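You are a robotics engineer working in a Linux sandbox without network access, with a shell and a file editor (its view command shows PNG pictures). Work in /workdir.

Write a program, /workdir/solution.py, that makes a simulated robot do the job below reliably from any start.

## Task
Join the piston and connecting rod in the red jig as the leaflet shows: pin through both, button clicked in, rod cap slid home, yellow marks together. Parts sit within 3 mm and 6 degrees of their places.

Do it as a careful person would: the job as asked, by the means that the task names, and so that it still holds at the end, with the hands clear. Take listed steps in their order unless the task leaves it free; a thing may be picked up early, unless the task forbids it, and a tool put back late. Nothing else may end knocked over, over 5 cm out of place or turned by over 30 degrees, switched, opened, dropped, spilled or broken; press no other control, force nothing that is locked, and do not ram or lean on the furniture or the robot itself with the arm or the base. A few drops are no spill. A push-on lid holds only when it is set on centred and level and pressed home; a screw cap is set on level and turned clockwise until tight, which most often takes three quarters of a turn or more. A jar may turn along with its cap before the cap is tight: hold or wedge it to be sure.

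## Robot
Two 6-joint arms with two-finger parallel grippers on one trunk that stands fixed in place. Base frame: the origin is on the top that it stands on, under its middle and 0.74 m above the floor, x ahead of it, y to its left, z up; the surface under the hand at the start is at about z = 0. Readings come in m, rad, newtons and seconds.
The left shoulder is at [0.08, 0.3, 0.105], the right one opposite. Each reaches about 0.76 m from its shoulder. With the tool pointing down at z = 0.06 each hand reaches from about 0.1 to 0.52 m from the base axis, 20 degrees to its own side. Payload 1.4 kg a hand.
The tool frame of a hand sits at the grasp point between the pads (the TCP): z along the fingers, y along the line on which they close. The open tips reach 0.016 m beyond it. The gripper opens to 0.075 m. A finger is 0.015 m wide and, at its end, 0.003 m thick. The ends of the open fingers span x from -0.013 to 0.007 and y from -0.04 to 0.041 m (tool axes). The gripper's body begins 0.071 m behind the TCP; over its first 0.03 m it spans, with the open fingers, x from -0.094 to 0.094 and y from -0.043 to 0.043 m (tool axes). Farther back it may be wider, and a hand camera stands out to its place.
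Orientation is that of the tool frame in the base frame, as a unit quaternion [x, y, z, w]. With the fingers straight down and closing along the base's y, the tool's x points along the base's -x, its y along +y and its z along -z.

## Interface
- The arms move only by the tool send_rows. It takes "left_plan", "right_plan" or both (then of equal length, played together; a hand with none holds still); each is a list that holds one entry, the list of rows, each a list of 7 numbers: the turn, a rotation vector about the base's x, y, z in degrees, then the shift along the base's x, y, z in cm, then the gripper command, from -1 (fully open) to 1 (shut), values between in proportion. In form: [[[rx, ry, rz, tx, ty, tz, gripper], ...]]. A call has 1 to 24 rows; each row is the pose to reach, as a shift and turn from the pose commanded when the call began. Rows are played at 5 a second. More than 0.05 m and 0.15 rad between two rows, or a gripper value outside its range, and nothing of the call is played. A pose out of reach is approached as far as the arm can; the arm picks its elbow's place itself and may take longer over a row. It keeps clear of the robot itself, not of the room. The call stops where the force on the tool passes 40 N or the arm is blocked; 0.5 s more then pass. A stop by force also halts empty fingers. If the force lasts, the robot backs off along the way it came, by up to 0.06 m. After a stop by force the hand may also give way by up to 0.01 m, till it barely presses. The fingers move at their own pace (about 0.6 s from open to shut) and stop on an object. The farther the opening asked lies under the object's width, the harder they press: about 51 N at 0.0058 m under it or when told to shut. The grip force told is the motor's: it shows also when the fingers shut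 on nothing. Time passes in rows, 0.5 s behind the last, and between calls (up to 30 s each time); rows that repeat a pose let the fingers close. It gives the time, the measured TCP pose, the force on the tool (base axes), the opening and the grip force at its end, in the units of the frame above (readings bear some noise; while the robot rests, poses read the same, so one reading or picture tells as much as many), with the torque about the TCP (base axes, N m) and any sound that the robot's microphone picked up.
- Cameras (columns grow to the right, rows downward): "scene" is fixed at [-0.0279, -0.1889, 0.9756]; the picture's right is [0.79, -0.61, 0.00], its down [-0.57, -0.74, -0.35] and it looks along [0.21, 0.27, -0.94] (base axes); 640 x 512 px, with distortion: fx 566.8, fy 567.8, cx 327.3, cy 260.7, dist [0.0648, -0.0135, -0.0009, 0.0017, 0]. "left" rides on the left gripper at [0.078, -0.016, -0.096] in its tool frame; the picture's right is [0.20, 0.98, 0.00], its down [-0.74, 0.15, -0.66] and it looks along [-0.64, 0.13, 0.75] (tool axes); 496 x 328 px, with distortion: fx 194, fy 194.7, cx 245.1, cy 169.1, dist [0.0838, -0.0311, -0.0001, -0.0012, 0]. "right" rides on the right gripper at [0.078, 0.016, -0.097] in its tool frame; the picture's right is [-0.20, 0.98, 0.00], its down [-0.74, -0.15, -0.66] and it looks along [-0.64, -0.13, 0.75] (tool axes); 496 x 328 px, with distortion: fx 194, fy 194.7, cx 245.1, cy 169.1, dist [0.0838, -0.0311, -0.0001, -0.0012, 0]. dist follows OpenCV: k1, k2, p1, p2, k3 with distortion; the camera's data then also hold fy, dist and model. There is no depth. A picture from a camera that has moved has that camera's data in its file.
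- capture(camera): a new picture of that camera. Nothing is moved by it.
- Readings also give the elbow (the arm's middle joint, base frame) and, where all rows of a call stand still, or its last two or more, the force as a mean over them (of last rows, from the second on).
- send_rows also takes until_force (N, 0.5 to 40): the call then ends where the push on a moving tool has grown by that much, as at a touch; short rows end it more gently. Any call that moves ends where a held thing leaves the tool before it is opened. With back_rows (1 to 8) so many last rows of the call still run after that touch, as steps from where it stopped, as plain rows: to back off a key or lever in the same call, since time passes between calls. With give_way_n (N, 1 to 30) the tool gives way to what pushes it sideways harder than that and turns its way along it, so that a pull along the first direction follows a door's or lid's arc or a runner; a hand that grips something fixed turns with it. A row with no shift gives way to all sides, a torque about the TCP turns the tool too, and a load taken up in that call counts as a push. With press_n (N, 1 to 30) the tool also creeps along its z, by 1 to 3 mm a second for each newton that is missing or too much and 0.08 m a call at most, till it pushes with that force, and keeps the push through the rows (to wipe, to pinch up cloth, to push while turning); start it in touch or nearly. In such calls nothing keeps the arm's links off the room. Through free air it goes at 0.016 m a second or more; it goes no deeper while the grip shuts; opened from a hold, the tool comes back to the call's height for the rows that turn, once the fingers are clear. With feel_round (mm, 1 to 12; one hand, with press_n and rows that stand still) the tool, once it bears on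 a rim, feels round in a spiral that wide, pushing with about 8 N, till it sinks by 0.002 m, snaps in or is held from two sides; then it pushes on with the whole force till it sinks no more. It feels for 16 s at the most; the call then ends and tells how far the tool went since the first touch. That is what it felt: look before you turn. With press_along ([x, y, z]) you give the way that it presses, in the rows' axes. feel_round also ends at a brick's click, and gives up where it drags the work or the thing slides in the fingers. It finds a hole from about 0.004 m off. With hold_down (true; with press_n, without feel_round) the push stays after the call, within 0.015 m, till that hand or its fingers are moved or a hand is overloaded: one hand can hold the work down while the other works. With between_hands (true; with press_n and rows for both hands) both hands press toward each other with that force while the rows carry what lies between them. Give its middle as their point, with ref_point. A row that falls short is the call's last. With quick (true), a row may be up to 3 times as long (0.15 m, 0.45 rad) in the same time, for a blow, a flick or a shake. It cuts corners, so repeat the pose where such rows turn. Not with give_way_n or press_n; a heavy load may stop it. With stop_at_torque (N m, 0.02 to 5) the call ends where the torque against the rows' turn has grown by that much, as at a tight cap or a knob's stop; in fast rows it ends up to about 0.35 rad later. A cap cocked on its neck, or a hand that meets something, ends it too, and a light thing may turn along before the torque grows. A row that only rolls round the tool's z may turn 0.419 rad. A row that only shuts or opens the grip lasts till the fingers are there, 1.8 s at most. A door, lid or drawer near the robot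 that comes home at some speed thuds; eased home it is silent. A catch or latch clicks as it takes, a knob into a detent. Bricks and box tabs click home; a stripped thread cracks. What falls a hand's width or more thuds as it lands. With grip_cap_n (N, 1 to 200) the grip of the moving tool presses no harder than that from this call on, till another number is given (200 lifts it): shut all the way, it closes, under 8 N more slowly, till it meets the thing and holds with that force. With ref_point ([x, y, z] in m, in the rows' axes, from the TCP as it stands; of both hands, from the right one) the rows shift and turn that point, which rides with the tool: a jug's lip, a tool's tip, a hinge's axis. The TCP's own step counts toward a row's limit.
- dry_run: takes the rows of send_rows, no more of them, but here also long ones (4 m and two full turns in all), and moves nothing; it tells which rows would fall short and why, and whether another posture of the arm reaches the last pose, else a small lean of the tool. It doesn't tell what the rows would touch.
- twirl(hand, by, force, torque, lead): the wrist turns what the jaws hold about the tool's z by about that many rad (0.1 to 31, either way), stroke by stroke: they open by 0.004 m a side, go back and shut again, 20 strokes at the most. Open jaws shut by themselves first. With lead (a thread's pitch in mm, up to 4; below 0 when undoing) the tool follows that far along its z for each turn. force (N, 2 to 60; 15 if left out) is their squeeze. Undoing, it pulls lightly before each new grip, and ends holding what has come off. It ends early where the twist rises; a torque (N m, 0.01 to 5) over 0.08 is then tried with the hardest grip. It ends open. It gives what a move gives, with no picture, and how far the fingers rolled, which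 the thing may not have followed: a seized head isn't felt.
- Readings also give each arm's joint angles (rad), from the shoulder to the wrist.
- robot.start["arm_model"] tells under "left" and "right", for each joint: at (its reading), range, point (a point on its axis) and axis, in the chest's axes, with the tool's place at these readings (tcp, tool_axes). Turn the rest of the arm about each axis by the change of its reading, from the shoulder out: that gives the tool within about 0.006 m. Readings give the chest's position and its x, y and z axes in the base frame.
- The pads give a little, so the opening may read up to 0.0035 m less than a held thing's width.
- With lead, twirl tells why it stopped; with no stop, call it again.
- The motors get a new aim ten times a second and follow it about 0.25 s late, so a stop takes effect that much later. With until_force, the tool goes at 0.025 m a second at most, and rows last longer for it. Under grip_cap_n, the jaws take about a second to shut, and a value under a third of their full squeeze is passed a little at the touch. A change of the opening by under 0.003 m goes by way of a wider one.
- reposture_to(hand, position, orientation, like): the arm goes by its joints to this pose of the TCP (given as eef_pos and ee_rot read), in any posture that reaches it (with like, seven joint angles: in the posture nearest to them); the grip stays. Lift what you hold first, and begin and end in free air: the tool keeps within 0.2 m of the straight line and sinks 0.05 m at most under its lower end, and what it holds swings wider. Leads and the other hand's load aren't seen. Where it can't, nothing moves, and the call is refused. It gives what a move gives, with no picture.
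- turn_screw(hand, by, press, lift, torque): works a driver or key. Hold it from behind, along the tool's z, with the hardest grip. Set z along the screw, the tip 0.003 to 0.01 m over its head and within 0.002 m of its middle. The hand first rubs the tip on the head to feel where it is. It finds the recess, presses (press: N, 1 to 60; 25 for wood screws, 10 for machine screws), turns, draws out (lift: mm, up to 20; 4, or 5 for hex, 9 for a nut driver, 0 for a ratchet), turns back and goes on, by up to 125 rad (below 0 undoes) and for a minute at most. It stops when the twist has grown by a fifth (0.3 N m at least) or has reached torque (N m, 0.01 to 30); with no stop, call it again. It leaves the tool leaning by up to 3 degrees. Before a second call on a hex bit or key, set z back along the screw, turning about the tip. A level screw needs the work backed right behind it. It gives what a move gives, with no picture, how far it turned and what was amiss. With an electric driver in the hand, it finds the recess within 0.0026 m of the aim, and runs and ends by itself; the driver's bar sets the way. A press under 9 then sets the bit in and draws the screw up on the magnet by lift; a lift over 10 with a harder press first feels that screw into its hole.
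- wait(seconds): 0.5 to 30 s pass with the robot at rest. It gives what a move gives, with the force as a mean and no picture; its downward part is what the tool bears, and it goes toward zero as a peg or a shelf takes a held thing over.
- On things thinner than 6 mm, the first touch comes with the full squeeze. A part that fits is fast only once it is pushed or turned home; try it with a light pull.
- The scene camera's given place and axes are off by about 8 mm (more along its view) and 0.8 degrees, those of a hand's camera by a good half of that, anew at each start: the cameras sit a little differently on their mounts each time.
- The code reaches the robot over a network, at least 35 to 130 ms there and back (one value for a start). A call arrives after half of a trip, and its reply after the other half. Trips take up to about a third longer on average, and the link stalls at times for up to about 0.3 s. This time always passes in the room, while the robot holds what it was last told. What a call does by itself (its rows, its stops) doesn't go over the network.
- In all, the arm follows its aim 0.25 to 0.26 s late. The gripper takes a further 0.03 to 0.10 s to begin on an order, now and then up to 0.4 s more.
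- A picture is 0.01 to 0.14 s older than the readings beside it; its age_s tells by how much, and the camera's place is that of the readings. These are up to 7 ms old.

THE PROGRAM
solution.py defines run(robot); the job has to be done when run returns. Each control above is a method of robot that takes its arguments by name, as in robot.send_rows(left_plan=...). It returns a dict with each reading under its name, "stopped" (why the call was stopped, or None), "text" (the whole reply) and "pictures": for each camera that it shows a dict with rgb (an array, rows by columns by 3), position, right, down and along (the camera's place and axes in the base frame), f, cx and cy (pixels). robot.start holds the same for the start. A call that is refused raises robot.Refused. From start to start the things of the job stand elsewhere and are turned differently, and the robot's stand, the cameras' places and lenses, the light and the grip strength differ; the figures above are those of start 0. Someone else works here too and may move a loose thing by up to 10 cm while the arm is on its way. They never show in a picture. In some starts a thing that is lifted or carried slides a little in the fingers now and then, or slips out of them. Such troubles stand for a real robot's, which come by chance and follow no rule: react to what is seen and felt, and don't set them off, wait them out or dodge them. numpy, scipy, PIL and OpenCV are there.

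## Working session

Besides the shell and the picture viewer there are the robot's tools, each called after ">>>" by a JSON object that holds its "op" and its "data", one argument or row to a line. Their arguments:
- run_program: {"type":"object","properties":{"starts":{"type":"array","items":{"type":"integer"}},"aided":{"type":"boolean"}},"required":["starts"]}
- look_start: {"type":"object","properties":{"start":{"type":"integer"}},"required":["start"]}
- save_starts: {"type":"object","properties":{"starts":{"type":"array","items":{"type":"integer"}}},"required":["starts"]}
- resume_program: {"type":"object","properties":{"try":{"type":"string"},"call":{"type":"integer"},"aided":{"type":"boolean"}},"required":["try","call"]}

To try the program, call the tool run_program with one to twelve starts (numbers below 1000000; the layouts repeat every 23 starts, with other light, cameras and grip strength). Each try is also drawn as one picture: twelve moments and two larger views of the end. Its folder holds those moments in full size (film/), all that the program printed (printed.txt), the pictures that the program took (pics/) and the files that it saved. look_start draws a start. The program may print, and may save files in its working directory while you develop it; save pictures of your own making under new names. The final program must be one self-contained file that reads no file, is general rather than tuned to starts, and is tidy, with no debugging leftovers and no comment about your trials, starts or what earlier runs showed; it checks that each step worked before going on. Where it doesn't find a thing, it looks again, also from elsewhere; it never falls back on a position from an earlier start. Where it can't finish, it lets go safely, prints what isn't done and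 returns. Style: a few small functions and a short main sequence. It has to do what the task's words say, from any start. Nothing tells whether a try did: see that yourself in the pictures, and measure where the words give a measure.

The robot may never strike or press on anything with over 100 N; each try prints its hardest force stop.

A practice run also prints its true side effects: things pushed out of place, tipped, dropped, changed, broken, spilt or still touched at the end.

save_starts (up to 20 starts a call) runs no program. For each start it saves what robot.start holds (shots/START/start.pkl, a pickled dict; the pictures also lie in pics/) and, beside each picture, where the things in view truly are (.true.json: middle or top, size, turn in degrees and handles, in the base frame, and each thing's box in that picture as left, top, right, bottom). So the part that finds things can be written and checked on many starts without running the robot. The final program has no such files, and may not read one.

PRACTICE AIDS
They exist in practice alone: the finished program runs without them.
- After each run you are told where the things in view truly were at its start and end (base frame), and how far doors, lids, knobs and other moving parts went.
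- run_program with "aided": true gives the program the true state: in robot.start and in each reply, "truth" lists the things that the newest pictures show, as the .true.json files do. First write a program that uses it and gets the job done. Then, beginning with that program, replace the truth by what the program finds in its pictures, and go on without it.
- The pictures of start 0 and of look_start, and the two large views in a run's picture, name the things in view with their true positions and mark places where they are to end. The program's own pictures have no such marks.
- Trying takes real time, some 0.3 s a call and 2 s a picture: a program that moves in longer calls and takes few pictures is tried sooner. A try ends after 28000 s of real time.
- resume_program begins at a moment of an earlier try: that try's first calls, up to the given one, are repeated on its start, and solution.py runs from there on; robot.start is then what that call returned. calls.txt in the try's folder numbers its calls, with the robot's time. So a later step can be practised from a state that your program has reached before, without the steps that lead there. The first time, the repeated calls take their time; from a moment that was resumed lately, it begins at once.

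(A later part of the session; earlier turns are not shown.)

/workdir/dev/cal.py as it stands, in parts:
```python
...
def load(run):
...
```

```bash
cd /workdir/dev; for f in cal.py m_jig.py m_fin.py m_parts.py m_parts2.py kin.py arm0.py; do echo "#### $f"; cat $f; done
```

```text
#### cal.py
from lib import *
def draw(view,items,sc=2,crop=None,flip=True,match=0):
    im=np.clip(view.colour*np.array([190,170,135]),0,255).astype(np.uint8)[...,::-1]
    if crop is None: x0,y0,x1,y1=0,0,*view.size
    else:
        c=view.project(np.array(crop[0])[None])[0].round().astype(int); h=crop[1]; x0,y0,x1,y1=c[0]-h,c[1]-h,c[0]+h,c[1]+h
    M=np.array([[sc,0,-(x0-.5)*sc-.5],[0,sc,-(y0-.5)*sc-.5]],float)
    im=cv2.warpAffine(np.ascontiguousarray(im),M,(int((x1-x0)*sc),int((y1-y0)*sc)),flags=cv2.INTER_CUBIC)
    for k,(s,T) in enumerate(items):
        o=Outline(view,s,T,2000)
        for p in o.pixels@M[:,:2].T+M[:,2]:
            cv2.circle(im,tuple((p*16).round().astype(int)),12 if sc>=3 else 4,[(0,255,0),(255,255,0),(255,0,255),(0,255,255),(255,128,0)][k%5],-1,cv2.LINE_8,4)
    return im[::-1,::-1].copy() if flip else im
def sheet(ims,cols,out='/workdir/v/a.png',labels=None):
    h=max(i.shape[0] for i in ims); w=max(i.shape[1] for i in ims)
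    M=np.zeros((h*((len(ims)+cols-1)//cols),w*min(cols,len(ims)),3),np.uint8)
    for k,i in enumerate(ims):
        i=i.copy(); cv2.putText(i,str(labels[k] if labels else k),(3,14),0,.5,(0,255,255),1); M[k//cols*h:k//cols*h+i.shape[0],k%cols*w:k%cols*w+i.shape[1]]=i
    cv2.imwrite(out,M)
def load(run):
    L,R=pickle.load(open(f'/workdir/runs/{run}/shots.pkl','rb')); out=[]
    for n,S in (('left',L),('right',R)):
        vs=[View(p) for p in S]
        if not vs: continue
        cs=[]
        for v in vs:
            try: cs.append(v.bench_colour())
            except Exception: pass
        b=np.nanmedian(cs,axis=0)
        for v,p in zip(vs,S): v.balance(b); v.p=p; v.arm=n; v.T0=v.T.copy(); out.append(v)
    return out
def truths(s):
    t=json.load(open(f'/workdir/shots/{s%23}/pics/000_scene.true.json'))['things']; return {x['name']:x for x in t}
def dpoints(build,P,keys,d=0.05):
    base=build(P); out=[]
    f=lambda s:np.c_[s.at*1000,s.out*5]
    for k in keys:
        s=build({**P,k:P[k]+d}); j=cKDTree(f(s)).query(f(base))[1]
        v=(s.at[j]-base.at); v-=s.along[j]*(v*s.along[j]).sum(1)[:,None]; v/=d
        v[np.linalg.norm(v,axis=1)>3e-3]=0; out.append(v)
    return base,np.stack(out,-1)
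def bundle(build,P,keys,obs,reaches=(4,3,2,1.5,1.5),prior=3.0):
    "obs: list of dict(view,T,guess,doubt); refines model numbers P[keys] and each T"
    P=dict(P); P0=dict(P); n=len(keys)
    for reach in reaches:
        shape,D=dpoints(build,P,keys); data=[]
        for o in obs:
            v=o['view']; l=Outline(v,shape,o['T'],1500); off,st=l.match(v,reach); J=l.slopes(v,o['T'])
            G=np.einsum('ij,ijk->ik',J[:,:3]@o['T'][:3,:3],D[l.index]); data.append([off,st,J,G,off])
        for sc in np.array([.6,.4,.25,.25])*reach:
            H=np.eye(n)/prior**2; g=np.array([P0[k]-P[k] for k in keys])/prior**2; keep=[]
            for o,(off,st,J,G,miss) in zip(obs,data):
                w=st/(1+(miss/sc)**2)**2; F=np.linalg.inv(o['doubt'])
                A=np.linalg.inv(J.T@(J*w[:,None])+F); B=J.T@(G*w[:,None]); b=J.T@(w*off)+F@gap(o['T'],o['guess'])
                H+=G.T@(G*w[:,None])-B.T@A@B; g+=G.T@(w*off)-B.T@A@b; keep.append((A,B,b))
            dp=np.linalg.solve(H,g); steps=[A@(b-B@dp) for A,B,b in keep]
            for d,s in zip(data,steps): d[4]=d[0]-d[2]@s-d[3]@dp
        for o,s,d in zip(obs,steps,data): o['T']=moved(o['T'],s); o['score']=np.mean(d[1]*np.exp(-(d[4]/.8)**2))
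        for k,x in zip(keys,dp): P[k]+=x
    sd=np.sqrt(np.diag(np.linalg.inv(H)))
    print(' '.join(f'{k}={P[k]:.2f}({s:.2f})' for k,s in zip(keys,sd))); print('scores',np.array([o['score'] for o in obs]).round(2))
    return P
def camdoubt(v,T,shift=6,turn=2.5):
    M=lever(v.T[:3,3],T); return M@spread(shift,turn)@M.T
def coarse(v,shape,T,r=14,stride=2):
    "best picture shift by turning the camera"
    l=Outline(v,shape,T,200); best=(-1,None); p0=l.pixels.copy()
    for d in itertools.product(range(-r,r+1,stride),repeat=2):
        l.pixels=p0+d; o,s=l.match(v,2); sc=np.mean(s*np.exp(-(o/1.5)**2))
        if sc>best[0]: best=(sc,d)
    c=p0.mean(0); a,b=v.rays(c),v.rays(c+best[1]); E=pose(v.T[:3,3])
    return E@pose(turn=np.cross(a,b))@inv(E)@T
#### m_jig.py
from cal import *
JP=dict(L=208,W=45,H=40,p0=-84,p1=228.5,pw=57,ph=5.7,r0=87.5,r1=208,ri=39.7,ro=45.2,rh=46.8,c0=-64.6,c1=-4,cw=31.3,ch=12,w0=-64.3,w1=-56,ww=20,wh=38,k0=-39.7,k1=-10.5,ki=17,ko=25.5,kh=26)
def jig(p):
    g=type('P',(),p)
    s=[(box((0,g.L),(-g.W,g.W),(g.ph,g.H)),RED),
       (np.vstack([prism(arc(6,a,a+90,4,(x,y)),0,g.ph) for a,x,y in ((0,g.p1-6,g.pw-6),(90,g.p0+6,g.pw-6),(180,g.p0+6,6-g.pw),(270,g.p1-6,6-g.pw))]),PLAIN),
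       (box((g.c0,g.c1),(-g.cw,g.cw),(g.ph,g.ch)),RED),
       (box((g.w0,g.w1),(-g.ww,g.ww),(g.ch,g.wh)),RED)]
    s+=[(b,STEEL) for b in mirrored(box((g.r0,g.r1),(g.ri,g.ro),(g.H,g.rh)))]
    s+=[(b,RED) for b in mirrored(box((g.k0,g.k1),(g.ki,g.ko),(g.ch,g.kh)))]
    return Shape(s,step=2)
def handmask(v):
    m=(v.paints[DARK]>.5).astype(np.uint8); m=cv2.morphologyEx(m,cv2.MORPH_OPEN,np.ones((3,3)))
    return m
def masks(V):
    for arm in ('left','right'):
        vs=[v for v in V if v.arm==arm]
        if not vs: continue
        m=(np.quantile([v.colour.max(2) for v in vs],.8,axis=0)<.62).astype(np.uint8); m[:100]=0
        m=cv2.dilate(m,np.ones((7,7)))
        for v in vs: v.open[m>0]=0
if __name__=='__main__':
    V=load('008_start12'); masks(V); S=jig(JP)
    sv=View(pickle.load(open('../shots/12/start.pkl','rb'))['pictures']['scene']); sv.balance(sv.bench_colour())
    T=pose([.26,.08,0],[0,0,-np.pi/2])
    best=max((Fit([sv],S,coarse(sv,S,T@spin(Z,a),20,4),spread([10,10,.1],[.1,.1,5])) for a in (-4,0,4)),key=lambda f:f.score); T=best.T; print(best.score,T[:3,3],rotvec(T)/DEG)
    obs=[]
    for v in V:
        if len(Outline(v,S,T).index)<150: continue
        f=Fit([v],S,T,camdoubt(v,T),(8,6,4,3,2),coarse(v,S,T))
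        obs.append(dict(view=v,T=f.T,guess=T,doubt=camdoubt(v,T)))
    P=bundle(jig,JP,[k for k in JP if k!='L'],obs,(5,4,3,3,2,2,1.5),); S=jig(P)
    pickle.dump((P,T,[(V.index(o['view']),o['T']) for o in obs]),open('jig.pkl','wb'))
    sheet([draw(o['view'],[(S,o['T'])],2) for o in (obs[10],obs[-5])],2)
    for o in obs:
        v=o['view']; C=T@inv(o['T'])@v.T; e=gap(v.T,C); R=v.p['T'][:3,:3]
        tcp=C@inv(v.T)@v.p['T']
        print(v.arm[0],f"{o['score']:.2f}",(gap(v.p['T'],tcp)[:3]*1000).round(1),(e[3:]/DEG).round(1),v.p['q'].round(2),((v.p['cmd']-v.p['q'])*1000).round())
#### m_fin.py
from cal import *
FP=dict(zt=16,a0=-3.6,b0=6,t0=2.6,z1=9.7,a1=-10,b1=7,t1=3.7,z2=-6,a2=-21,b2=10,t2=6,z3=-45,a3=-42,b3=18,t3=17,y0=0)
def finger(g):
    sec=lambda z,a,b,t:box((a,b),(g.y0,t),[z])
    S=[sec(g.zt,g.a0,g.b0,g.t0),sec(g.z1,g.a1,g.b1,g.t1),sec(g.z2,g.a2,g.b2,g.t2),sec(g.z3,g.a3,g.b3,g.t3)]
    return [np.vstack(S[:2]),np.vstack(S[1:3]),np.vstack(S[2:])]
def hand(p,w=75):
    g=type('P',(),p); s=Shape([(m,DARK) for f in finger(g) for m in mirrored(f+[0,w/2,0])],step=1)
    return s
def startviews(s):
    st=pickle.load(open(f'/workdir/shots/{s}/start.pkl','rb')); out=[]
    for n in ('left','right'):
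        v=View(st['pictures'][n]); sg=1 if n=='left' else -1
        c=v.rgb[30:120,120:380].reshape(-1,3); c=c[(c[:,0]>c[:,2]*1.15)&(c[:,0]<c[:,1]*1.4)]
        if len(c)<3000: continue
        v.balance(np.median(c,axis=0)); v.tool=pose(st[n+'_eef_pos'],Rotation.from_quat(st[n+'_ee_rot']).as_matrix()); v.arm=n; v.s=s; out.append(v)
    return out
if __name__=='__main__':
    V=[v for s in range(23) for v in startviews(s)]
    for n in ('left','right'):
        M=np.array([inv(v.tool)@v.T for v in V if v.arm==n]); print(n,M[:,:3,3].mean(0)*1000,M[:,:3,3].std(0)*1000,Rotation.from_matrix(M[:,:3,:3]).mean().as_rotvec().round(5).tolist())
    S=hand(FP); obs=[]
    for v in V:
        v.open[222:]=0; D=camdoubt(v,v.tool,4,.5)
        f=max((Fit([v],S,v.tool,D,(8,6,4,3),moved(v.tool,np.array(d)*MM)) for d in [(a*-.64+c*.75,b,a*.75+c*.64) for a in (-7,0,7) for b in (-4,4) for c in (-4,4)]),key=lambda f:f.score)
        obs.append(dict(view=v,T=f.T,guess=v.tool,doubt=D))
    P=bundle(hand,FP,[k for k in FP if k not in('zt','z3','y0')],obs,(6,5,4,3,3,2,2,1.5,1.5,1.5),prior=1); S=hand(P)
    E=np.array([gap(inv(o['guess'])@o['view'].T,inv(o['T'])@o['view'].T) for o in obs]); print(E.mean(0)*1000,E.std(0)*1000)
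    sheet([draw(o['view'],[(S,o['T'])],3,(carry(o['T'],[0,0,-.012]),100),False)[120:560] for o in obs[2:5]],3)
#### m_parts.py
from m_jig import *
RP=dict(L=140,er=15,ei=10,eh=10,s0=7,s1=10.5,sh=7,sx=100,bx=118,bi=22,bw=38,bh=10,ro=28,ri=22,gy=24,gx=119,sy=30.5,sr=3.5,sl=172,m0=128,m1=139,n0=-36,n1=-25,w0=4.5,w1=7.5,wx=98)
def rod(p):
    g=type('P',(),p)
    s=[(lathe((g.er,-g.eh),(g.er,g.eh)),DARK),
       (prism([(12,-g.s0),(12,g.s0),(g.sx,g.s1),(g.sx,-g.s1)],-g.sh,g.sh),DARK),
       (prism([(g.sx,-g.s1),(g.sx,g.s1),(g.gx,g.gy),(g.gx,-g.gy)],-g.sh,g.sh),DARK)]
    s+=[(b,DARK) for b in ring(g.ri,g.ro,90,270,(-g.bh,g.bh),10,(g.L,0))]
    s+=[(b,DARK) for b in mirrored(box((g.bx,g.L),(g.bi,g.bw),(-g.bh,g.bh)))]
    s+=[(b,DARK) for b in mirrored(on_x(lathe((g.sr,g.L),(g.sr,g.sl),count=16,middle=(g.sy,0))))]
    m=[(level(arc(g.ei),g.eh),Z,PLAIN),(level(rectangle((g.m0,g.m1),(g.n0,g.n1)),g.bh),Z,BRASS)]
    return Shape(s,m,step=1.5)
CP=dict(bx=18,bi=22,bw=38,bh=10,ri=22,ro=26.5,rr=29,rh=7,sy=30.5,hr=4.3,m0=1,m1=11,n0=-36,n1=-25)
def cap(p):
    g=type('P',(),p)
    s=[(b,DARK) for b in ring(g.ri,g.ro,-90,90,(-g.bh,g.bh),10)]
    s+=[(b,DARK) for b in ring(g.ro,g.rr,-54,54,(-g.rh,g.rh),6)]
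    s+=[(b,DARK) for b in mirrored(box((0,g.bx),(g.bi,g.bw),(-g.bh,g.bh)))]
    m=[(level(rectangle((g.m0,g.m1),(g.n0,g.n1)),g.bh),Z,BRASS)]
    m+=[(on_x(level(arc(g.hr,count=12,middle=(y,0)),x)),n*X,PLAIN) for y in (g.sy,-g.sy) for x,n in ((0,-1),(g.bx,1))]
    return Shape(s,m,step=1.5)
def coarse2(v,S,T,r=12):
    l=Outline(v,S,T,150); p0=l.pixels.copy(); return coarse(v,S,T,r,3)
def observe(V,S,T,minpts=100,r=12,far=.25,fix=None):
    obs=[]
    for v in V:
        l=Outline(v,S,T)
        if len(l.index)<minpts or len(l.index)<.7*l.whole or np.linalg.norm(v.T[:3,3]-carry(T,S.points.mean(0)))>far: continue
        D=camdoubt(v,T,*(fix or (6,1.5)))
        f=Fit([v],S,T,D,(5,4,3,2),coarse2(v,S,T,r)); obs.append(dict(view=v,T=f.T,guess=T,doubt=D))
    return obs
def jigged():
    "views of run 008 with the camera placed by the jig"
    P,T,ob=pickle.load(open('jig.pkl','rb')); V=load('008_start12'); masks(V); Tj=pose([.253,.110,0],[0,0,-1.562])
    for i,Ti in ob: V[i].T=Tj@inv(Ti)@V[i].T; V[i].screens=[(jig(P),Tj)]
    return V
if __name__=='__main__':
    V=jigged(); t=truths(12)
    T=pose(t['connecting rod']['centre'],[0,0,-88*DEG])@pose([-.0785,0,0]); obs=observe(V,rod(RP),T)
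    P=bundle(rod,RP,[k for k in RP if k not in('sl','w0','w1','wx')],obs,(5,4,3,3,2,2,1.5)); S=rod(P)
    obs.sort(key=lambda o:np.linalg.norm(o['view'].T[:3,3]-carry(o['T'],[.08,0,0])))
    ims=[draw(o['view'],[(S,o['T'])],3,(carry(o['T'],[.075,0,0]),108)) for o in obs[:3]]
    T=pose(t['rod cap']['centre'],[0,0,-28*DEG])@pose([-.0145,0,0]); obs=observe(V,cap(CP),T,60)
    P=bundle(cap,CP,[k for k in CP if k not in('bw',)],obs,(5,4,3,3,2,2,1.5)); S=cap(P)
    obs.sort(key=lambda o:np.linalg.norm(o['view'].T[:3,3]-o['T'][:3,3]))
    ims+=[draw(o['view'],[(S,o['T'])],5,(carry(o['T'],[.012,0,0]),60)) for o in obs[:3]]
    sheet(ims,3)
#### m_parts2.py
from m_parts import *
RP=dict(L=137,er=14.5,ei=10.3,eh=10,s0=7.3,s1=11.4,sh=7,sx=97.5,bx=117,bi=21,bw=37.6,bh=10,ro=27,ri=21,gy=24.8,gx=114.5,sy=30.8,sr=3.5,sl=172,m0=125,m1=135.2,n0=-36.3,n1=-26)
PP=dict(R=38.4,c0=-28.5,c1=-15,e=22,sk=34.8,sa=41,b1=16,bw=15.8,bo=28,bi=10.5,wo=25.4,wi=21.5,hr=10.3,g0=-24.5,gs=3.56,gw=.9,d0=-8.2,d1=18,da=30.4)
def cyl(r,a0,a1,x,n):
    c=arc(r,a0,a1,n); return on_x(level(c,x)),on_x(level(c/r,0))
import functools
def piston(p): return piston_(tuple(p.items()))
@functools.lru_cache(2)
def piston_(p):
    p=dict(p)
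    g=type('P',(),p)
    s=[(on_x(lathe((g.R,g.c0),(g.R,g.c1),count=48)),STEEL)]
    s+=[(on_x(b),STEEL) for a in (0,180) for b in ring(g.sk,g.R,a-g.sa,a+g.sa,(g.c1,g.e),6)]
    s+=[(b,STEEL) for b in mirrored(box((g.c1,g.b1),(-g.bw,g.bw),(g.bi,g.bo)),2)]
    s+=[(b,STEEL) for b in mirrored(box((g.c1,g.b1-.5),(-29,29),(g.wi,g.wo)),2)]
    m=[(level(arc(g.hr),g.bo),Z,PLAIN)]
    for k in range(3):
        for sg in (1,-1):
            l,n=cyl(g.R,0,-360*sg,g.g0+k*g.gs+sg*g.gw,48); m.append((l[::-1],n[::-1],DARK))
    for a in (0,180):
        l0,n0=cyl(g.R,a-g.da,a+g.da,g.d0,6); l1,n1=cyl(g.R,a+g.da,a-g.da,g.d1,6)
        m.append((np.vstack([l0,l1,l0[:1]]),np.vstack([n0,n1,n0[:1]]),DARK))
    return Shape(s,m,step=2)
NP=dict(r=9.5,h=24,c=1.5,ri=5.5)
def pin(p):
    g=type('P',(),p)
    return Shape([(lathe((g.r-g.c,-g.h),(g.r,g.c-g.h),(g.r,g.h-g.c),(g.r-g.c,g.h)),STEEL)],[(level(arc(g.ri),g.h),Z,DARK),(level(arc(g.ri)[::-1],-g.h),-Z,DARK)],step=1.5)
BP=dict(R=11.5,top=7.5,sh=-2.5,r=9.5,c=1.2,bot=-7.5,dome=1)
def button(p):
    g=type('P',(),p)
    return Shape([(lathe((g.R,g.sh),(g.R,g.top-g.dome),(g.R*.5,g.top-g.dome*.2)),BRASS),(lathe((g.r-g.c,g.bot),(g.r,g.bot+g.c),(g.r,g.sh)),BRASS)],step=1.2)
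if __name__=='__main__':
    V=jigged(); t=truths(12); V1=load('009_start1'); V5=load('009_start5'); t1=truths(1); t5=truths(5)
    T=pose(t['connecting rod']['centre'],[0,0,-88*DEG])@pose([-.079,0,0]); obs=observe(V,rod(RP),T,far=.3)
    P=bundle(rod,RP,[k for k in RP if k not in('bw','eh','bh')],obs,(5,4,3,3,2,2,1.5)); S=rod(P)
    obs.sort(key=lambda o:np.linalg.norm(o['view'].T[:3,3]-carry(o['T'],[.08,0,0])))
    ims=[draw(o['view'],[(S,o['T'])],2,(carry(o['T'],[.075,0,0]),120)) for o in obs[:1]]
    obs=[]
    for VV,tt in ((V1,t1),(V5,t5)):
        T=pose(tt['piston']['centre'],[0,0,tt['piston']['yaw']*DEG])@pose([.004,0,0]); oo=observe([v for v in VV if v.arm=='left'],piston(PP),T,r=21,fix=(8,2.5))
        for o in oo:
            v=o['view']; ray=unit(T[:3,3]-v.T[:3,3])
            o['T']=max((Fit([v],piston(PP),T,o['doubt'],(4,3,2,2),moved(o['T'],ray*d*MM+o['T'][:3,0]*a*MM)) for d in (-6,0,6) for a in (-3.5,0,3.5)),key=lambda f:f.score).T
        obs+=oo
    P=bundle(piston,PP,[k for k in PP if k not in('R','wi')],obs,(2,2,2,2,2,1.5,1.5)); S=piston(P)
    ims+=[draw(o['view'],[(S,o['T'])],3,(o['T'][:3,3],80)) for o in (obs[3],obs[5],obs[7])]
    T=pose(t['gudgeon pin']['centre']); obs=observe(V,pin(NP),T,40,far=.17)
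    P=bundle(pin,NP,['r','c','ri'],obs,(3,3,2,2,1.5)); S=pin(P); obs.sort(key=lambda o:np.linalg.norm(o['view'].T[:3,3]-o['T'][:3,3]))
    ims+=[draw(o['view'],[(S,o['T'])],5,(o['T'][:3,3],48)) for o in obs[:1]]
    obs=observe(V,button(BP),pose(t['pin button']['centre']),40,far=.15); n=len(obs)
    obs+=observe([v for v in V1 if v.arm=='right'],button(BP),pose(t1['pin button']['centre'])@spin(X,90),40,far=.15,r=21,fix=(8,4)); n1=len(obs)
    obs+=observe([v for v in V5 if v.arm=='right'],button(BP),pose(t5['pin button']['centre'])@spin(X,180),40,far=.15,r=21)
    P=bundle(button,BP,['top','sh','r','c','dome'],obs,(3,3,2,2,1.5)); S=button(P)
    ims+=[draw(o['view'],[(S,o['T'])],8,(o['T'][:3,3],30)) for o in (obs[1],obs[n+3],obs[n1+1])]
    sheet(ims,4)
#### kin.py
import numpy as np
from scipy.spatial.transform import Rotation as Rot
J6=[0,1,3,4,5,6]
def rotv(v):
    a=np.linalg.norm(v)
    if a<1e-12: return np.eye(3)
    k=np.asarray(v)/a; K=np.array([[0,-k[2],k[1]],[k[2],0,-k[0]],[-k[1],k[0],0]])
    return np.eye(3)+np.sin(a)*K+(1-np.cos(a))*K@K
def logr(R): return Rot.from_matrix(R).as_rotvec()
def pose(R,p):
    T=np.eye(4); T[:3,:3]=R; T[:3,3]=p; return T
class Kin:
    def __init__(s,start,name):
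        m=start['arm_model'][name]; c=np.array(start['chest position'])
        s.at=np.array(m['at'])[J6]; s.lim=np.array(m['range'])[J6]
        s.pt=np.array(m['point'])[J6]+c; s.ax=np.array(m['axis'])[J6]; s.ax/=np.linalg.norm(s.ax,axis=1)[:,None]
        s.T0=pose(Rot.from_matrix(np.array(m['tool_axes']).T).as_matrix(),np.array(m['tcp'])+c)
    def fk(s,q,jac=False):
        R=np.eye(3); t=np.zeros(3); A=[];P=[]
        for i in range(6):
            A.append(R@s.ax[i]); P.append(R@s.pt[i]+t)
            Ri=rotv(s.ax[i]*(q[i]-s.at[i])); t=t+R@(s.pt[i]-Ri@s.pt[i]); R=R@Ri
        T=pose(R,t)@s.T0
        if not jac: return T
        A=np.array(A);P=np.array(P)
        return T,np.vstack([np.cross(A,T[:3,3]-P).T,A.T])
    def ik(s,T,q):
        q=np.array(q,float)
        for _ in range(60):
            F,J=s.fk(q,True); e=np.r_[T[:3,3]-F[:3,3],logr(T[:3,:3]@F[:3,:3].T)]
            if np.abs(e).max()<1e-7: return q
            d=np.linalg.solve(J.T@J+1e-6*np.eye(6),J.T@e); q+=d*min(1,0.3/np.abs(d).max())
        return None
#### arm0.py
import numpy as np, pickle
from kin import *
np.set_printoptions(precision=4,suppress=True,linewidth=170)
DOWN=np.diag([-1,1,-1.])
class Arm:
    def __init__(s,robot,name,start=None):
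        s.r=robot; s.n=name; s.K=Kin(start or robot.start,name); s.take(robot.start); s.cmd=s.q.copy(); s.g=-1; s.log=[]
    def take(s,r):
        s.rep=r; n=s.n
        s.q=np.array(r[n+'_joint angles'])[J6]
        s.T=pose(Rot.from_quat(r[n+'_ee_rot']).as_matrix(),r[n+'_eef_pos'])
        s.w=np.r_[r[n+'_contact_force'],r[n+'_torque']]
        s.tau=s.K.fk(s.q,True)[1].T@s.w
    def rows(s,qs,**kw):
        for k in range(0,len(qs),24):
            T0=s.K.fk(s.cmd); rows=[]
            for q in qs[k:k+24]:
                T=s.K.fk(q); rows.append([*np.degrees(logr(T[:3,:3]@T0[:3,:3].T)),*(100*(T[:3,3]-T0[:3,3])),s.g])
            r=s.r.send_rows(**{s.n+'_plan':[rows]},**kw); s.take(r); s.cmd=np.array(q)
            for key in r:
                if 'reach' in key: print('!!',key,r[key])
            if r['stopped']: print('stopped',r['stopped'])
            s.log.append((r['time_s'],s.cmd.copy(),s.q.copy(),s.tau.copy(),s.T.copy()))
    def goq(s,q,step=0.07,hold=0,**kw):
        n=int(max(1,np.ceil(np.abs(q-s.cmd).max()/step)))
        while True:
            Ts=[s.K.fk(s.cmd+(q-s.cmd)*i/n) for i in range(n+1)]
            if all(np.linalg.norm(a[:3,3]-b[:3,3])<.045 and np.linalg.norm(logr(a[:3,:3].T@b[:3,:3]))<.14 for a,b in zip(Ts,Ts[1:])): break
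            n+=1+n//5
        s.rows([s.cmd+(q-s.cmd)*(i+1)/n for i in range(n)]+[q]*hold,**kw)
    def go(s,T,step=0.07,comp=True):
        q=s.K.ik(T,s.cmd)
        if q is None or (q<s.K.lim[:,0]+.035).any() or (q>s.K.lim[:,1]-.035).any(): print('no ik',T[:3,3],q); return False
        D=np.array([7,19,20,26,20,13])*1e-3
        s.goq(q+(D*np.clip((q-s.q)/0.01,-1,1) if comp else 0),step); return True
    def snap(s,tag=''):
        c=s.r.capture(camera=s.n); p=c['pictures'][s.n]
        s.shots=getattr(s,'shots',[]); s.shots.append(dict(p,T=s.T.copy(),q=s.q.copy(),cmd=s.cmd.copy(),tag=tag,truth=c.get('truth'),width=s.rep[s.n+'_gripper_width'])); return p
def tool(p,az=0,tilt=0,roll=0):
    "tool pointing down, leaned outward by tilt toward azimuth az, rolled about its own z (degrees)"
    return pose(rotv([0,0,np.radians(az)])@rotv([0,-np.radians(tilt),0])@DOWN@rotv([0,0,np.radians(roll)]),p)
def truth(start,name):
    for t in start['truth']['things'] if isinstance(start['truth'],dict) else start['truth']:
        if t['name']==name: return t
def view(A,P,az,tilt,dist,off=22):
    "camera looks at P, which appears off degrees above the picture's middle"
    R=tool([0,0,0],az,tilt)[:3,:3]; sg=1 if A.n=='left' else -1
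    c=np.array([.078,-.016*sg,-.096]); al=np.array([-.64,.13*sg,.75]); dn=np.array([-.74,.15*sg,-.66])
    d=np.cos(np.radians(off))*al-np.sin(np.radians(off))*dn
    return pose(R,np.array(P)-R@(c+dist*d))
def travel(A,T,zs=0.16):
    p=A.K.fk(A.cmd); 
    for X in (p,T):
        if X[2,3]<zs-0.01:
            for tl in (0,10,20,30):
                U=X.copy(); U[2,3]=zs
                r=U[:3,3]-A.K.pt[0]; a=np.array([r[1],-r[0],0]); a/=np.linalg.norm(a)
                U[:3,:3]=rotv(a*np.radians(tl))@U[:3,:3]
                q=A.K.ik(U,A.cmd)
                if q is not None and (q>A.K.lim[:,0]+.04).all() and (q<A.K.lim[:,1]-.04).all(): A.goq(q,0.09); break
    return A.go(T)
def okq(A,T):
    q=A.K.ik(T,A.cmd)
    return q is not None and (q>A.K.lim[:,0]+.07).all() and (q<A.K.lim[:,1]-.07).all()
```

```bash
cd /workdir/dev; cat t4.py; cat ../solution.py; cat plot.py sheet.py crop.py; ls ../shots/0 ../shots/0/pics; cat ../shots/0/pics/*scene*.true.json
```

```text
from m_jig import *
from kin import Kin
P,T,ob=pickle.load(open('jig.pkl','rb')); V=load('008_start12'); masks(V); S=jig(P)
st=pickle.load(open('../shots/12/start.pkl','rb')); K={n:Kin(st,n) for n in ('left','right')}
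obs=[]
for i,Ti in ob:
    v=V[i]; f=Fit([v],S,Ti,camdoubt(v,Ti,30,10),(2,1.5,1.5))
    if f.score<.5: continue
    w,U=np.linalg.eigh(f.weight); W=(U/np.sqrt(1/np.maximum(w,1e-9)+1e-9)).T
    q=v.p['q']; F,J=K[v.arm].fk(q,True)
    # gravity lever of a mass at the hand
    c=carry(F,[0,0,-.1]); Jc=J[:3]+np.cross(J[3:].T,c-F[:3,3]).T
    obs.append(dict(v=v,T=f.T,W=W,q=q,F=F,g=-Jc[2],s=np.clip((v.p['cmd']-q)/.005,-1,1)))
def run(use):
    sig=np.r_[np.full(6,.04),np.full(3,.004),np.full(3,.01),np.full(6,.1*use[0]+1e-9),np.full(6,.02*use[1]+1e-9),np.full(3,.005*use[2]+1e-9),np.full(2,.01*use[2]+1e-9)]; n=len(sig)
    def errs(x):
        Tj=pose([x[0],x[1],0],[0,0,x[2]]); out=[]
        for o in obs:
            a=x[4:4+n] if o['v'].arm=='left' else x[4+n:]; a=a*sig
            C=pose(a[24:27],[a[27],a[28],0])@K[o['v'].arm].fk(o['q']+a[:6]+a[12:18]*o['g']+a[18:24]*o['s'])@inv(o['F'])@o['v'].T@pose(a[6:9],a[9:12])
            M=inv(o['v'].T)@o['T']; M[:3,3]*=x[3]
            pred=o['v'].T@inv(C)@Tj; out.append((gap(o['v'].T@M,pred),C,Tj@inv(M)))
        return out
    f=lambda x:np.concatenate([o['W']@e[0]/3 for o,e in zip(obs,errs(x))]+[x[4:]])
    r=least_squares(f,np.r_[.257,.107,-1.57,1,np.zeros(2*n)],x_scale=np.r_[.01,.01,.01,.01,np.ones(2*n)],max_nfev=12)
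    E=np.array([gap(e[1],e[2]) for e in errs(r.x)])
    print(use,'cost',round(r.cost),'jig',r.x[:4].round(4),'rms mm',E[:,:3].std(0)*1000,'deg',E[:,3:].std(0)/DEG)
    for a in (r.x[4:4+n]*sig,r.x[4+n:]*sig): print('   off',(a[:6]*1000).round(),'mount',(a[6:12]*1000).round(1),'grav',(a[12:18]*1000).round(),'play',(a[18:24]*1000).round(1),'base',(a[24:]*1000).round(1))
for use in ((0,0,0),(1,0,0),(0,1,0),(1,1,0),(1,1,1)): run(use)
import sys; sys.path.insert(0,'/workdir/dev')
from arm0 import *
def run(robot):
    L=Arm(robot,'left'); R=Arm(robot,'right'); sc=[]
    for A,sg in ((L,1),(R,-1)):
        A.go(tool([.33,.33*sg,.2],0,20))
        A.go(tool([.3,.42*sg,.12],25*sg,0))
        for g in (-1,-.5,0,.5,.9,1):
            A.g=g; A.goq(A.cmd,hold=5); A.snap(g); print(g,A.rep[A.n+'_gripper_width'])
        A.g=-1; A.go(tool([.33,.33*sg,.2],0,20))
    L.go(tool([.45,.2,.45],-15,80))
    for roll,g in ((0,-1),(90,-1),(-90,-1),(-45,-1),(0,1)):
        L.g=g; L.go(tool([.33,-.03,.52],-50,90,roll)); L.goq(L.cmd,hold=3)
        p=robot.capture(camera='scene')['pictures']['scene']; sc.append(dict(p,T=L.T.copy(),q=L.q.copy(),width=L.rep['left_gripper_width']))
    pickle.dump((L.shots,R.shots),open('shots.pkl','wb')); pickle.dump(sc,open('scene.pkl','wb'))
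import numpy as np, cv2
COL=[(200,0,0),(0,0,220),(0,150,0),(0,140,220),(180,0,180),(120,120,0)]
def panel(series,title='',size=(520,340),dots=True):
    W,H=size; im=np.full((H,W,3),255,np.uint8)
    X=np.concatenate([np.asarray(s[0],float) for s in series]);Y=np.concatenate([np.asarray(s[1],float) for s in series])
    x0,x1,y0,y1=np.nanmin(X),np.nanmax(X)+1e-9,np.nanmin(Y),np.nanmax(Y)+1e-9
    f=lambda x,y:(int(50+(x-x0)/(x1-x0)*(W-60)),int(H-20-(y-y0)/(y1-y0)*(H-40)))
    def ticks(a,b):
        st=10**np.floor(np.log10((b-a)/4)); st*=[1,2,5][int(np.searchsorted([2,5],(b-a)/4/st))]
        return np.arange(np.ceil(a/st)*st,b,st)
    for t in ticks(x0,x1): cv2.line(im,f(t,y0),f(t,y1),(225,)*3); cv2.putText(im,f'{t:.4g}' if abs(t)>1e-9 else '0',(f(t,y0)[0]-10,H-5),0,.35,(0,0,0))
    for t in ticks(y0,y1): cv2.line(im,f(x0,t),f(x1,t),(225,)*3); cv2.putText(im,f'{t:.4g}' if abs(t)>1e-9 else '0',(2,f(x0,t)[1]+3),0,.35,(0,0,0))
    for s,c in zip(series,COL*5):
        P=[f(x,y) for x,y in zip(s[0],s[1]) if np.isfinite(x+y)]
        if len(s)<3:
            for a,b in zip(P,P[1:]): cv2.line(im,a,b,c,1,16)
        if dots:
            for a in P: cv2.circle(im,a,2,c,-1)
    cv2.putText(im,title,(60,14),0,.45,(0,0,0)); return im
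def grid(ims,cols,out):
    ims=list(ims)
    while len(ims)%cols: ims.append(np.zeros_like(ims[0]))
    cv2.imwrite(out,np.vstack([np.hstack(ims[i:i+cols]) for i in range(0,len(ims),cols)]))
import sys
from PIL import Image, ImageDraw
# usage: sheet.py out cols scale rot180 files...
out,cols,sc,rot=sys.argv[1],int(sys.argv[2]),float(sys.argv[3]),int(sys.argv[4]); fs=sys.argv[5:]
ims=[]
for f in fs:
    crop=None
    if ':' in f: f,c=f.split(':'); crop=tuple(map(int,c.split(',')))
    im=Image.open(f).convert('RGB')
    if crop: im=im.crop(crop)
    if rot: im=im.rotate(180)
    im=im.resize((int(im.width*sc),int(im.height*sc)),Image.LANCZOS)
    ImageDraw.Draw(im).text((3,3),f.split('/')[-1],fill=(255,255,0)); ims.append(im)
w=max(i.width for i in ims); h=max(i.height for i in ims)
M=Image.new('RGB',(w*min(cols,len(ims)),h*((len(ims)+cols-1)//cols)))
for k,i in enumerate(ims): M.paste(i,((k%cols)*w,(k//cols)*h))
M.save(out)
import sys,pickle,numpy as np,cv2
def proj(p,X):
    X=np.atleast_2d(X)-p['position']; x=X@p['right']/(X@p['along']); y=X@p['down']/(X@p['along'])
    k1,k2,p1,p2,k3=p['dist']; r=x*x+y*y; s=1+k1*r+k2*r*r
    return np.c_[p['f']*(x*s+2*p1*x*y+p2*(r+2*x*x))+p['cx'],p['fy']*(y*s+p1*(r+2*y*y)+2*p2*x*y)+p['cy']]
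def crops(shots,out,half=50,sc=4,cols=5):
    ims=[]
    for i,p in shots:
        u,v=proj(p,np.array(p['tag'][0]))[0]
        im=cv2.getRectSubPix(p['rgb'],(2*half,2*half),(round(u)+.5,round(v)+.5)).astype(float)
        im=np.clip(im*170/np.median(p['rgb'][:160].max(2)),0,255).astype(np.uint8)
        im=cv2.resize(im[::-1,::-1,::-1],None,fx=sc,fy=sc,interpolation=cv2.INTER_CUBIC)
        cv2.putText(im,f'{i} {p["tag"][1:]}',(3,12),0,.45,(0,255,255)); ims.append(im)
    while len(ims)%cols: ims.append(ims[0]*0)
    cv2.imwrite(out,np.vstack([np.hstack(ims[i:i+cols]) for i in range(0,len(ims),cols)]))
../shots/0:
pics
start.pkl

../shots/0/pics:
000_left.json
000_left.png
000_left.true.json
000_right.json
000_right.png
000_right.true.json
000_scene.json
000_scene.png
000_scene.true.json
{"time_s": 0.0, "things": [{"name": "piston", "centre": [0.299, 0.383, 0.038], "size": [0.05, 0.077, 0.077], "yaw": -102.0, "tilt": 1, "foot_top_z": [-0.001, 0.077], "box": [257, 93, 304, 139]}, {"name": "connecting rod", "centre": [0.324, 0.192, 0.01], "size": [0.187, 0.076, 0.02], "yaw": -76.0, "tilt": 0, "foot_top_z": [0.0, 0.02], "box": [312, 154, 403, 226]}, {"name": "gudgeon pin", "centre": [0.293, -0.118, 0.024], "size": [0.019, 0.019, 0.048], "yaw": 116.0, "tilt": 0, "foot_top_z": [0.0, 0.048], "box": [445, 308, 462, 326]}, {"name": "rod cap", "centre": [0.263, -0.201, 0.01], "size": [0.029, 0.076, 0.02], "yaw": -110.0, "tilt": 0, "foot_top_z": [0.0, 0.02], "box": [447, 352, 496, 379]}, {"name": "pin button", "centre": [0.273, -0.024, 0.008], "size": [0.023, 0.023, 0.015], "yaw": 71.0, "tilt": 3, "foot_top_z": [0.0, 0.016], "box": [400, 279, 414, 293]}, {"name": "rod nut carton", "centre": [0.563, -0.349, 0.027], "size": [0.066, 0.067, 0.053], "yaw": -88.0, "tilt": 0, "foot_top_z":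 [0.0, 0.053]}, {"name": "leaflet", "centre": [0.531, 0.108, 0.133], "size": [0.42, 0.193, 0.265], "yaw": -88.0, "tilt": 0, "foot_top_z": [0.0, 0.265], "box": [353, -7, 641, 264]}, {"name": "rod nut carton", "centre": [0.574, -0.437, 0.027], "size": [0.066, 0.067, 0.053], "yaw": -87.0, "tilt": 0, "foot_top_z": [0.0, 0.053]}, {"name": "rod nut carton", "centre": [0.558, -0.525, 0.027], "size": [0.066, 0.067, 0.053], "yaw": -86.0, "tilt": 0, "foot_top_z": [0.0, 0.053]}, {"name": "scraper ring carton", "centre": [0.573, 0.539, 0.04], "size": [0.071, 0.064, 0.08], "yaw": -96.0, "tilt": 0, "foot_top_z": [0.0, 0.08], "box": [328, 8, 359, 29]}, {"name": "scraper ring carton", "centre": [0.573, 0.632, 0.04], "size": [0.071, 0.064, 0.08], "yaw": -86.0, "tilt": 0, "foot_top_z": [0.0, 0.08]}]}
```

View /workdir/start0/pics/000_scene.png

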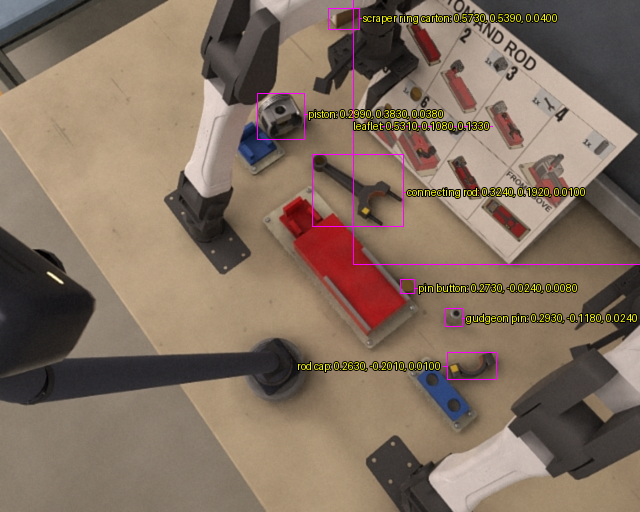

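```bash
cd /workdir/dev; python sheet.py ../v/a.png 4 0.75 0 $(for s in 0 1 2 3 4 5 6 7 8 9 10 11; do echo ../shots/$s/pics/000_scene.png; done); python sheet.py ../v/b.png 4 0.75 0 $(for s in 12 13 14 15 16 17 18 19 20 21 22; do echo ../shots/$s/pics/000_scene.png; done); python - <<'E'
import json
for s in range(23):
    t=json.load(open(f'/workdir/shots/{s}/pics/000_scene.true.json'))['things']
    d={}
    for c in ('scene','left','right'):
        for x in json.load(open(f'/workdir/shots/{s}/pics/000_{c}.true.json'))['things']: d[x['name']]=x
    print(s,' | '.join(f"{n[:3] if n!='pin button' else 'btn'} {d[n]['centre'][0]:.3f} {d[n]['centre'][1]:.3f} y{d[n]['yaw']:.0f} t{d[n]['tilt']}" if n in d else n+'?' for n in ('piston','connecting rod','gudgeon pin','pin button','rod cap','leaflet')))
E
```

```text
0 pis 0.299 0.383 y-102 t1 | con 0.324 0.192 y-76 t0 | gud 0.293 -0.118 y116 t0 | btn 0.273 -0.024 y71 t3 | rod 0.263 -0.201 y-110 t0 | lea 0.531 0.108 y-88 t0
1 pis 0.383 0.226 y93 t1 | con 0.384 -0.002 y-93 t0 | gud 0.337 0.027 y90 t90 | btn 0.261 -0.326 y1 t90 | rod 0.336 -0.246 y0 t0 | lea 0.545 0.022 y-89 t0
2 pis 0.271 0.202 y-153 t23 | con 0.348 -0.009 y-88 t0 | gud 0.322 -0.369 y-99 t0 | btn 0.275 -0.066 y-93 t0 | rod 0.117 -0.058 y43 t0 | lea 0.524 0.024 y-87 t0
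3 pis 0.247 0.175 y-84 t1 | con 0.385 0.109 y78 t0 | gud 0.305 -0.389 y-126 t0 | btn 0.362 -0.178 y-139 t0 | rod 0.114 -0.124 y-121 t0 | lea 0.593 0.052 y-91 t0
4 pis 0.154 0.143 y-163 t38 | con 0.368 0.143 y-74 t0 | gud 0.157 -0.182 y37 t0 | btn 0.323 -0.244 y76 t0 | rod 0.173 -0.051 y138 t0 | lea 0.584 0.057 y-83 t0
5 pis 0.311 0.329 y171 t1 | con 0.361 0.013 y-98 t0 | gud 0.323 -0.218 y25 t0 | btn 0.187 -0.181 y31 t180 | rod 0.325 -0.159 y-119 t0 | lea 0.585 0.149 y-95 t0
6 pis 0.172 0.234 y-154 t1 | con 0.373 0.087 y-72 t0 | gud 0.377 -0.376 y36 t0 | btn 0.346 -0.284 y151 t0 | rod 0.121 -0.076 y22 t0 | lea 0.576 0.075 y-83 t0
7 pis 0.364 0.425 y150 t1 | con 0.361 0.106 y-86 t0 | gud 0.044 -0.071 y128 t0 | btn 0.187 0.102 y155 t3 | rod 0.257 -0.256 y-138 t0 | lea 0.573 0.065 y-79 t0
8 pis 0.320 0.404 y65 t12 | con 0.367 -0.039 y-67 t0 | gud 0.078 -0.142 y74 t0 | btn 0.327 -0.264 y-63 t0 | rod 0.224 -0.157 y-85 t0 | lea 0.566 0.044 y-94 t0
9 pis 0.120 0.161 y-63 t1 | con 0.246 0.047 y134 t0 | gud 0.409 -0.291 y-127 t90 | btn 0.376 -0.092 y80 t180 | rod 0.602 -0.250 y165 t0 | lea 0.485 0.104 y-37 t0
10 pis 0.354 0.298 y1 t1 | con 0.155 0.040 y92 t0 | gud 0.339 0.035 y-88 t90 | btn 0.419 -0.170 y-165 t0 | rod 0.414 -0.263 y-2 t0 | lea 0.547 0.084 y-84 t0
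11 pis 0.346 0.329 y162 t1 | con 0.356 -0.082 y-93 t0 | gud 0.345 -0.258 y27 t0 | btn 0.435 -0.164 y75 t0 | rod 0.210 -0.209 y148 t0 | lea 0.583 -0.005 y-86 t0
12 pis 0.402 0.256 y36 t1 | con 0.378 0.017 y-88 t0 | gud 0.304 -0.181 y15 t0 | btn 0.250 -0.150 y-148 t0 | rod 0.399 -0.152 y-28 t0 | lea 0.588 0.014 y-86 t0
13 pis 0.147 -0.009 y-175 t1 | con 0.379 -0.115 y-73 t0 | gud 0.195 -0.482 y-89 t90 | btn 0.156 -0.513 y-39 t0 | rod 0.403 -0.419 y172 t0 | lea 0.588 -0.181 y-86 t0
14 pis 0.303 0.415 y168 t1 | con 0.347 0.220 y-83 t0 | gud 0.361 -0.081 y155 t0 | btn 0.176 0.007 y-175 t0 | rod 0.396 -0.258 y11 t0 | lea 0.577 -0.069 y-87 t0
15 pis 0.250 0.337 y-11 t1 | con 0.282 0.007 y-73 t0 | gud 0.002 -0.193 y159 t0 | btn 0.168 -0.168 y-144 t63 | rod 0.254 -0.183 y161 t0 | lea 0.483 0.032 y-84 t0
16 pis 0.345 0.479 y8 t8 | con 0.377 0.204 y92 t0 | gud 0.129 -0.012 y81 t0 | btn 0.171 -0.189 y-116 t0 | rod 0.427 0.003 y-12 t0 | lea 0.583 0.266 y-89 t0
17 pis 0.323 0.509 y85 t1 | con 0.360 0.243 y-86 t0 | gud 0.163 0.077 y159 t0 | btn 0.162 -0.033 y-84 t0 | rod 0.182 -0.191 y163 t0 | lea 0.591 0.146 y-90 t0
18 pis 0.159 0.305 y5 t90 | con 0.357 -0.012 y-89 t0 | gud 0.384 -0.228 y-117 t0 | btn 0.187 -0.288 y-70 t180 | rod 0.184 -0.147 y41 t0 | lea 0.571 0.077 y-93 t0
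19 pis 0.152 0.171 y-70 t1 | con 0.384 0.022 y-89 t0 | gud 0.328 -0.256 y-104 t0 | btn 0.310 -0.140 y-116 t0 | rod 0.360 -0.200 y114 t0 | lea 0.562 -0.016 y-91 t0
20 pis 0.159 -0.121 y15 t1 | con 0.318 -0.046 y131 t0 | gud 0.514 -0.575 y-128 t0 | btn 0.402 -0.361 y133 t0 | rod 0.548 -0.328 y-49 t0 | lea 0.609 -0.044 y-57 t0
21 pis 0.382 0.431 y-150 t1 | con 0.363 0.130 y-125 t0 | gud 0.155 -0.015 y87 t0 | btn 0.177 0.158 y30 t0 | rod 0.071 0.094 y125 t0 | lea 0.623 0.084 y-139 t0
22 pis 0.337 0.392 y-96 t1 | con 0.364 0.031 y-76 t0 | gud 0.383 -0.250 y-55 t0 | btn 0.187 -0.077 y-124 t3 | rod 0.077 -0.102 y-1 t0 | lea 0.565 0.017 y-83 t0
```

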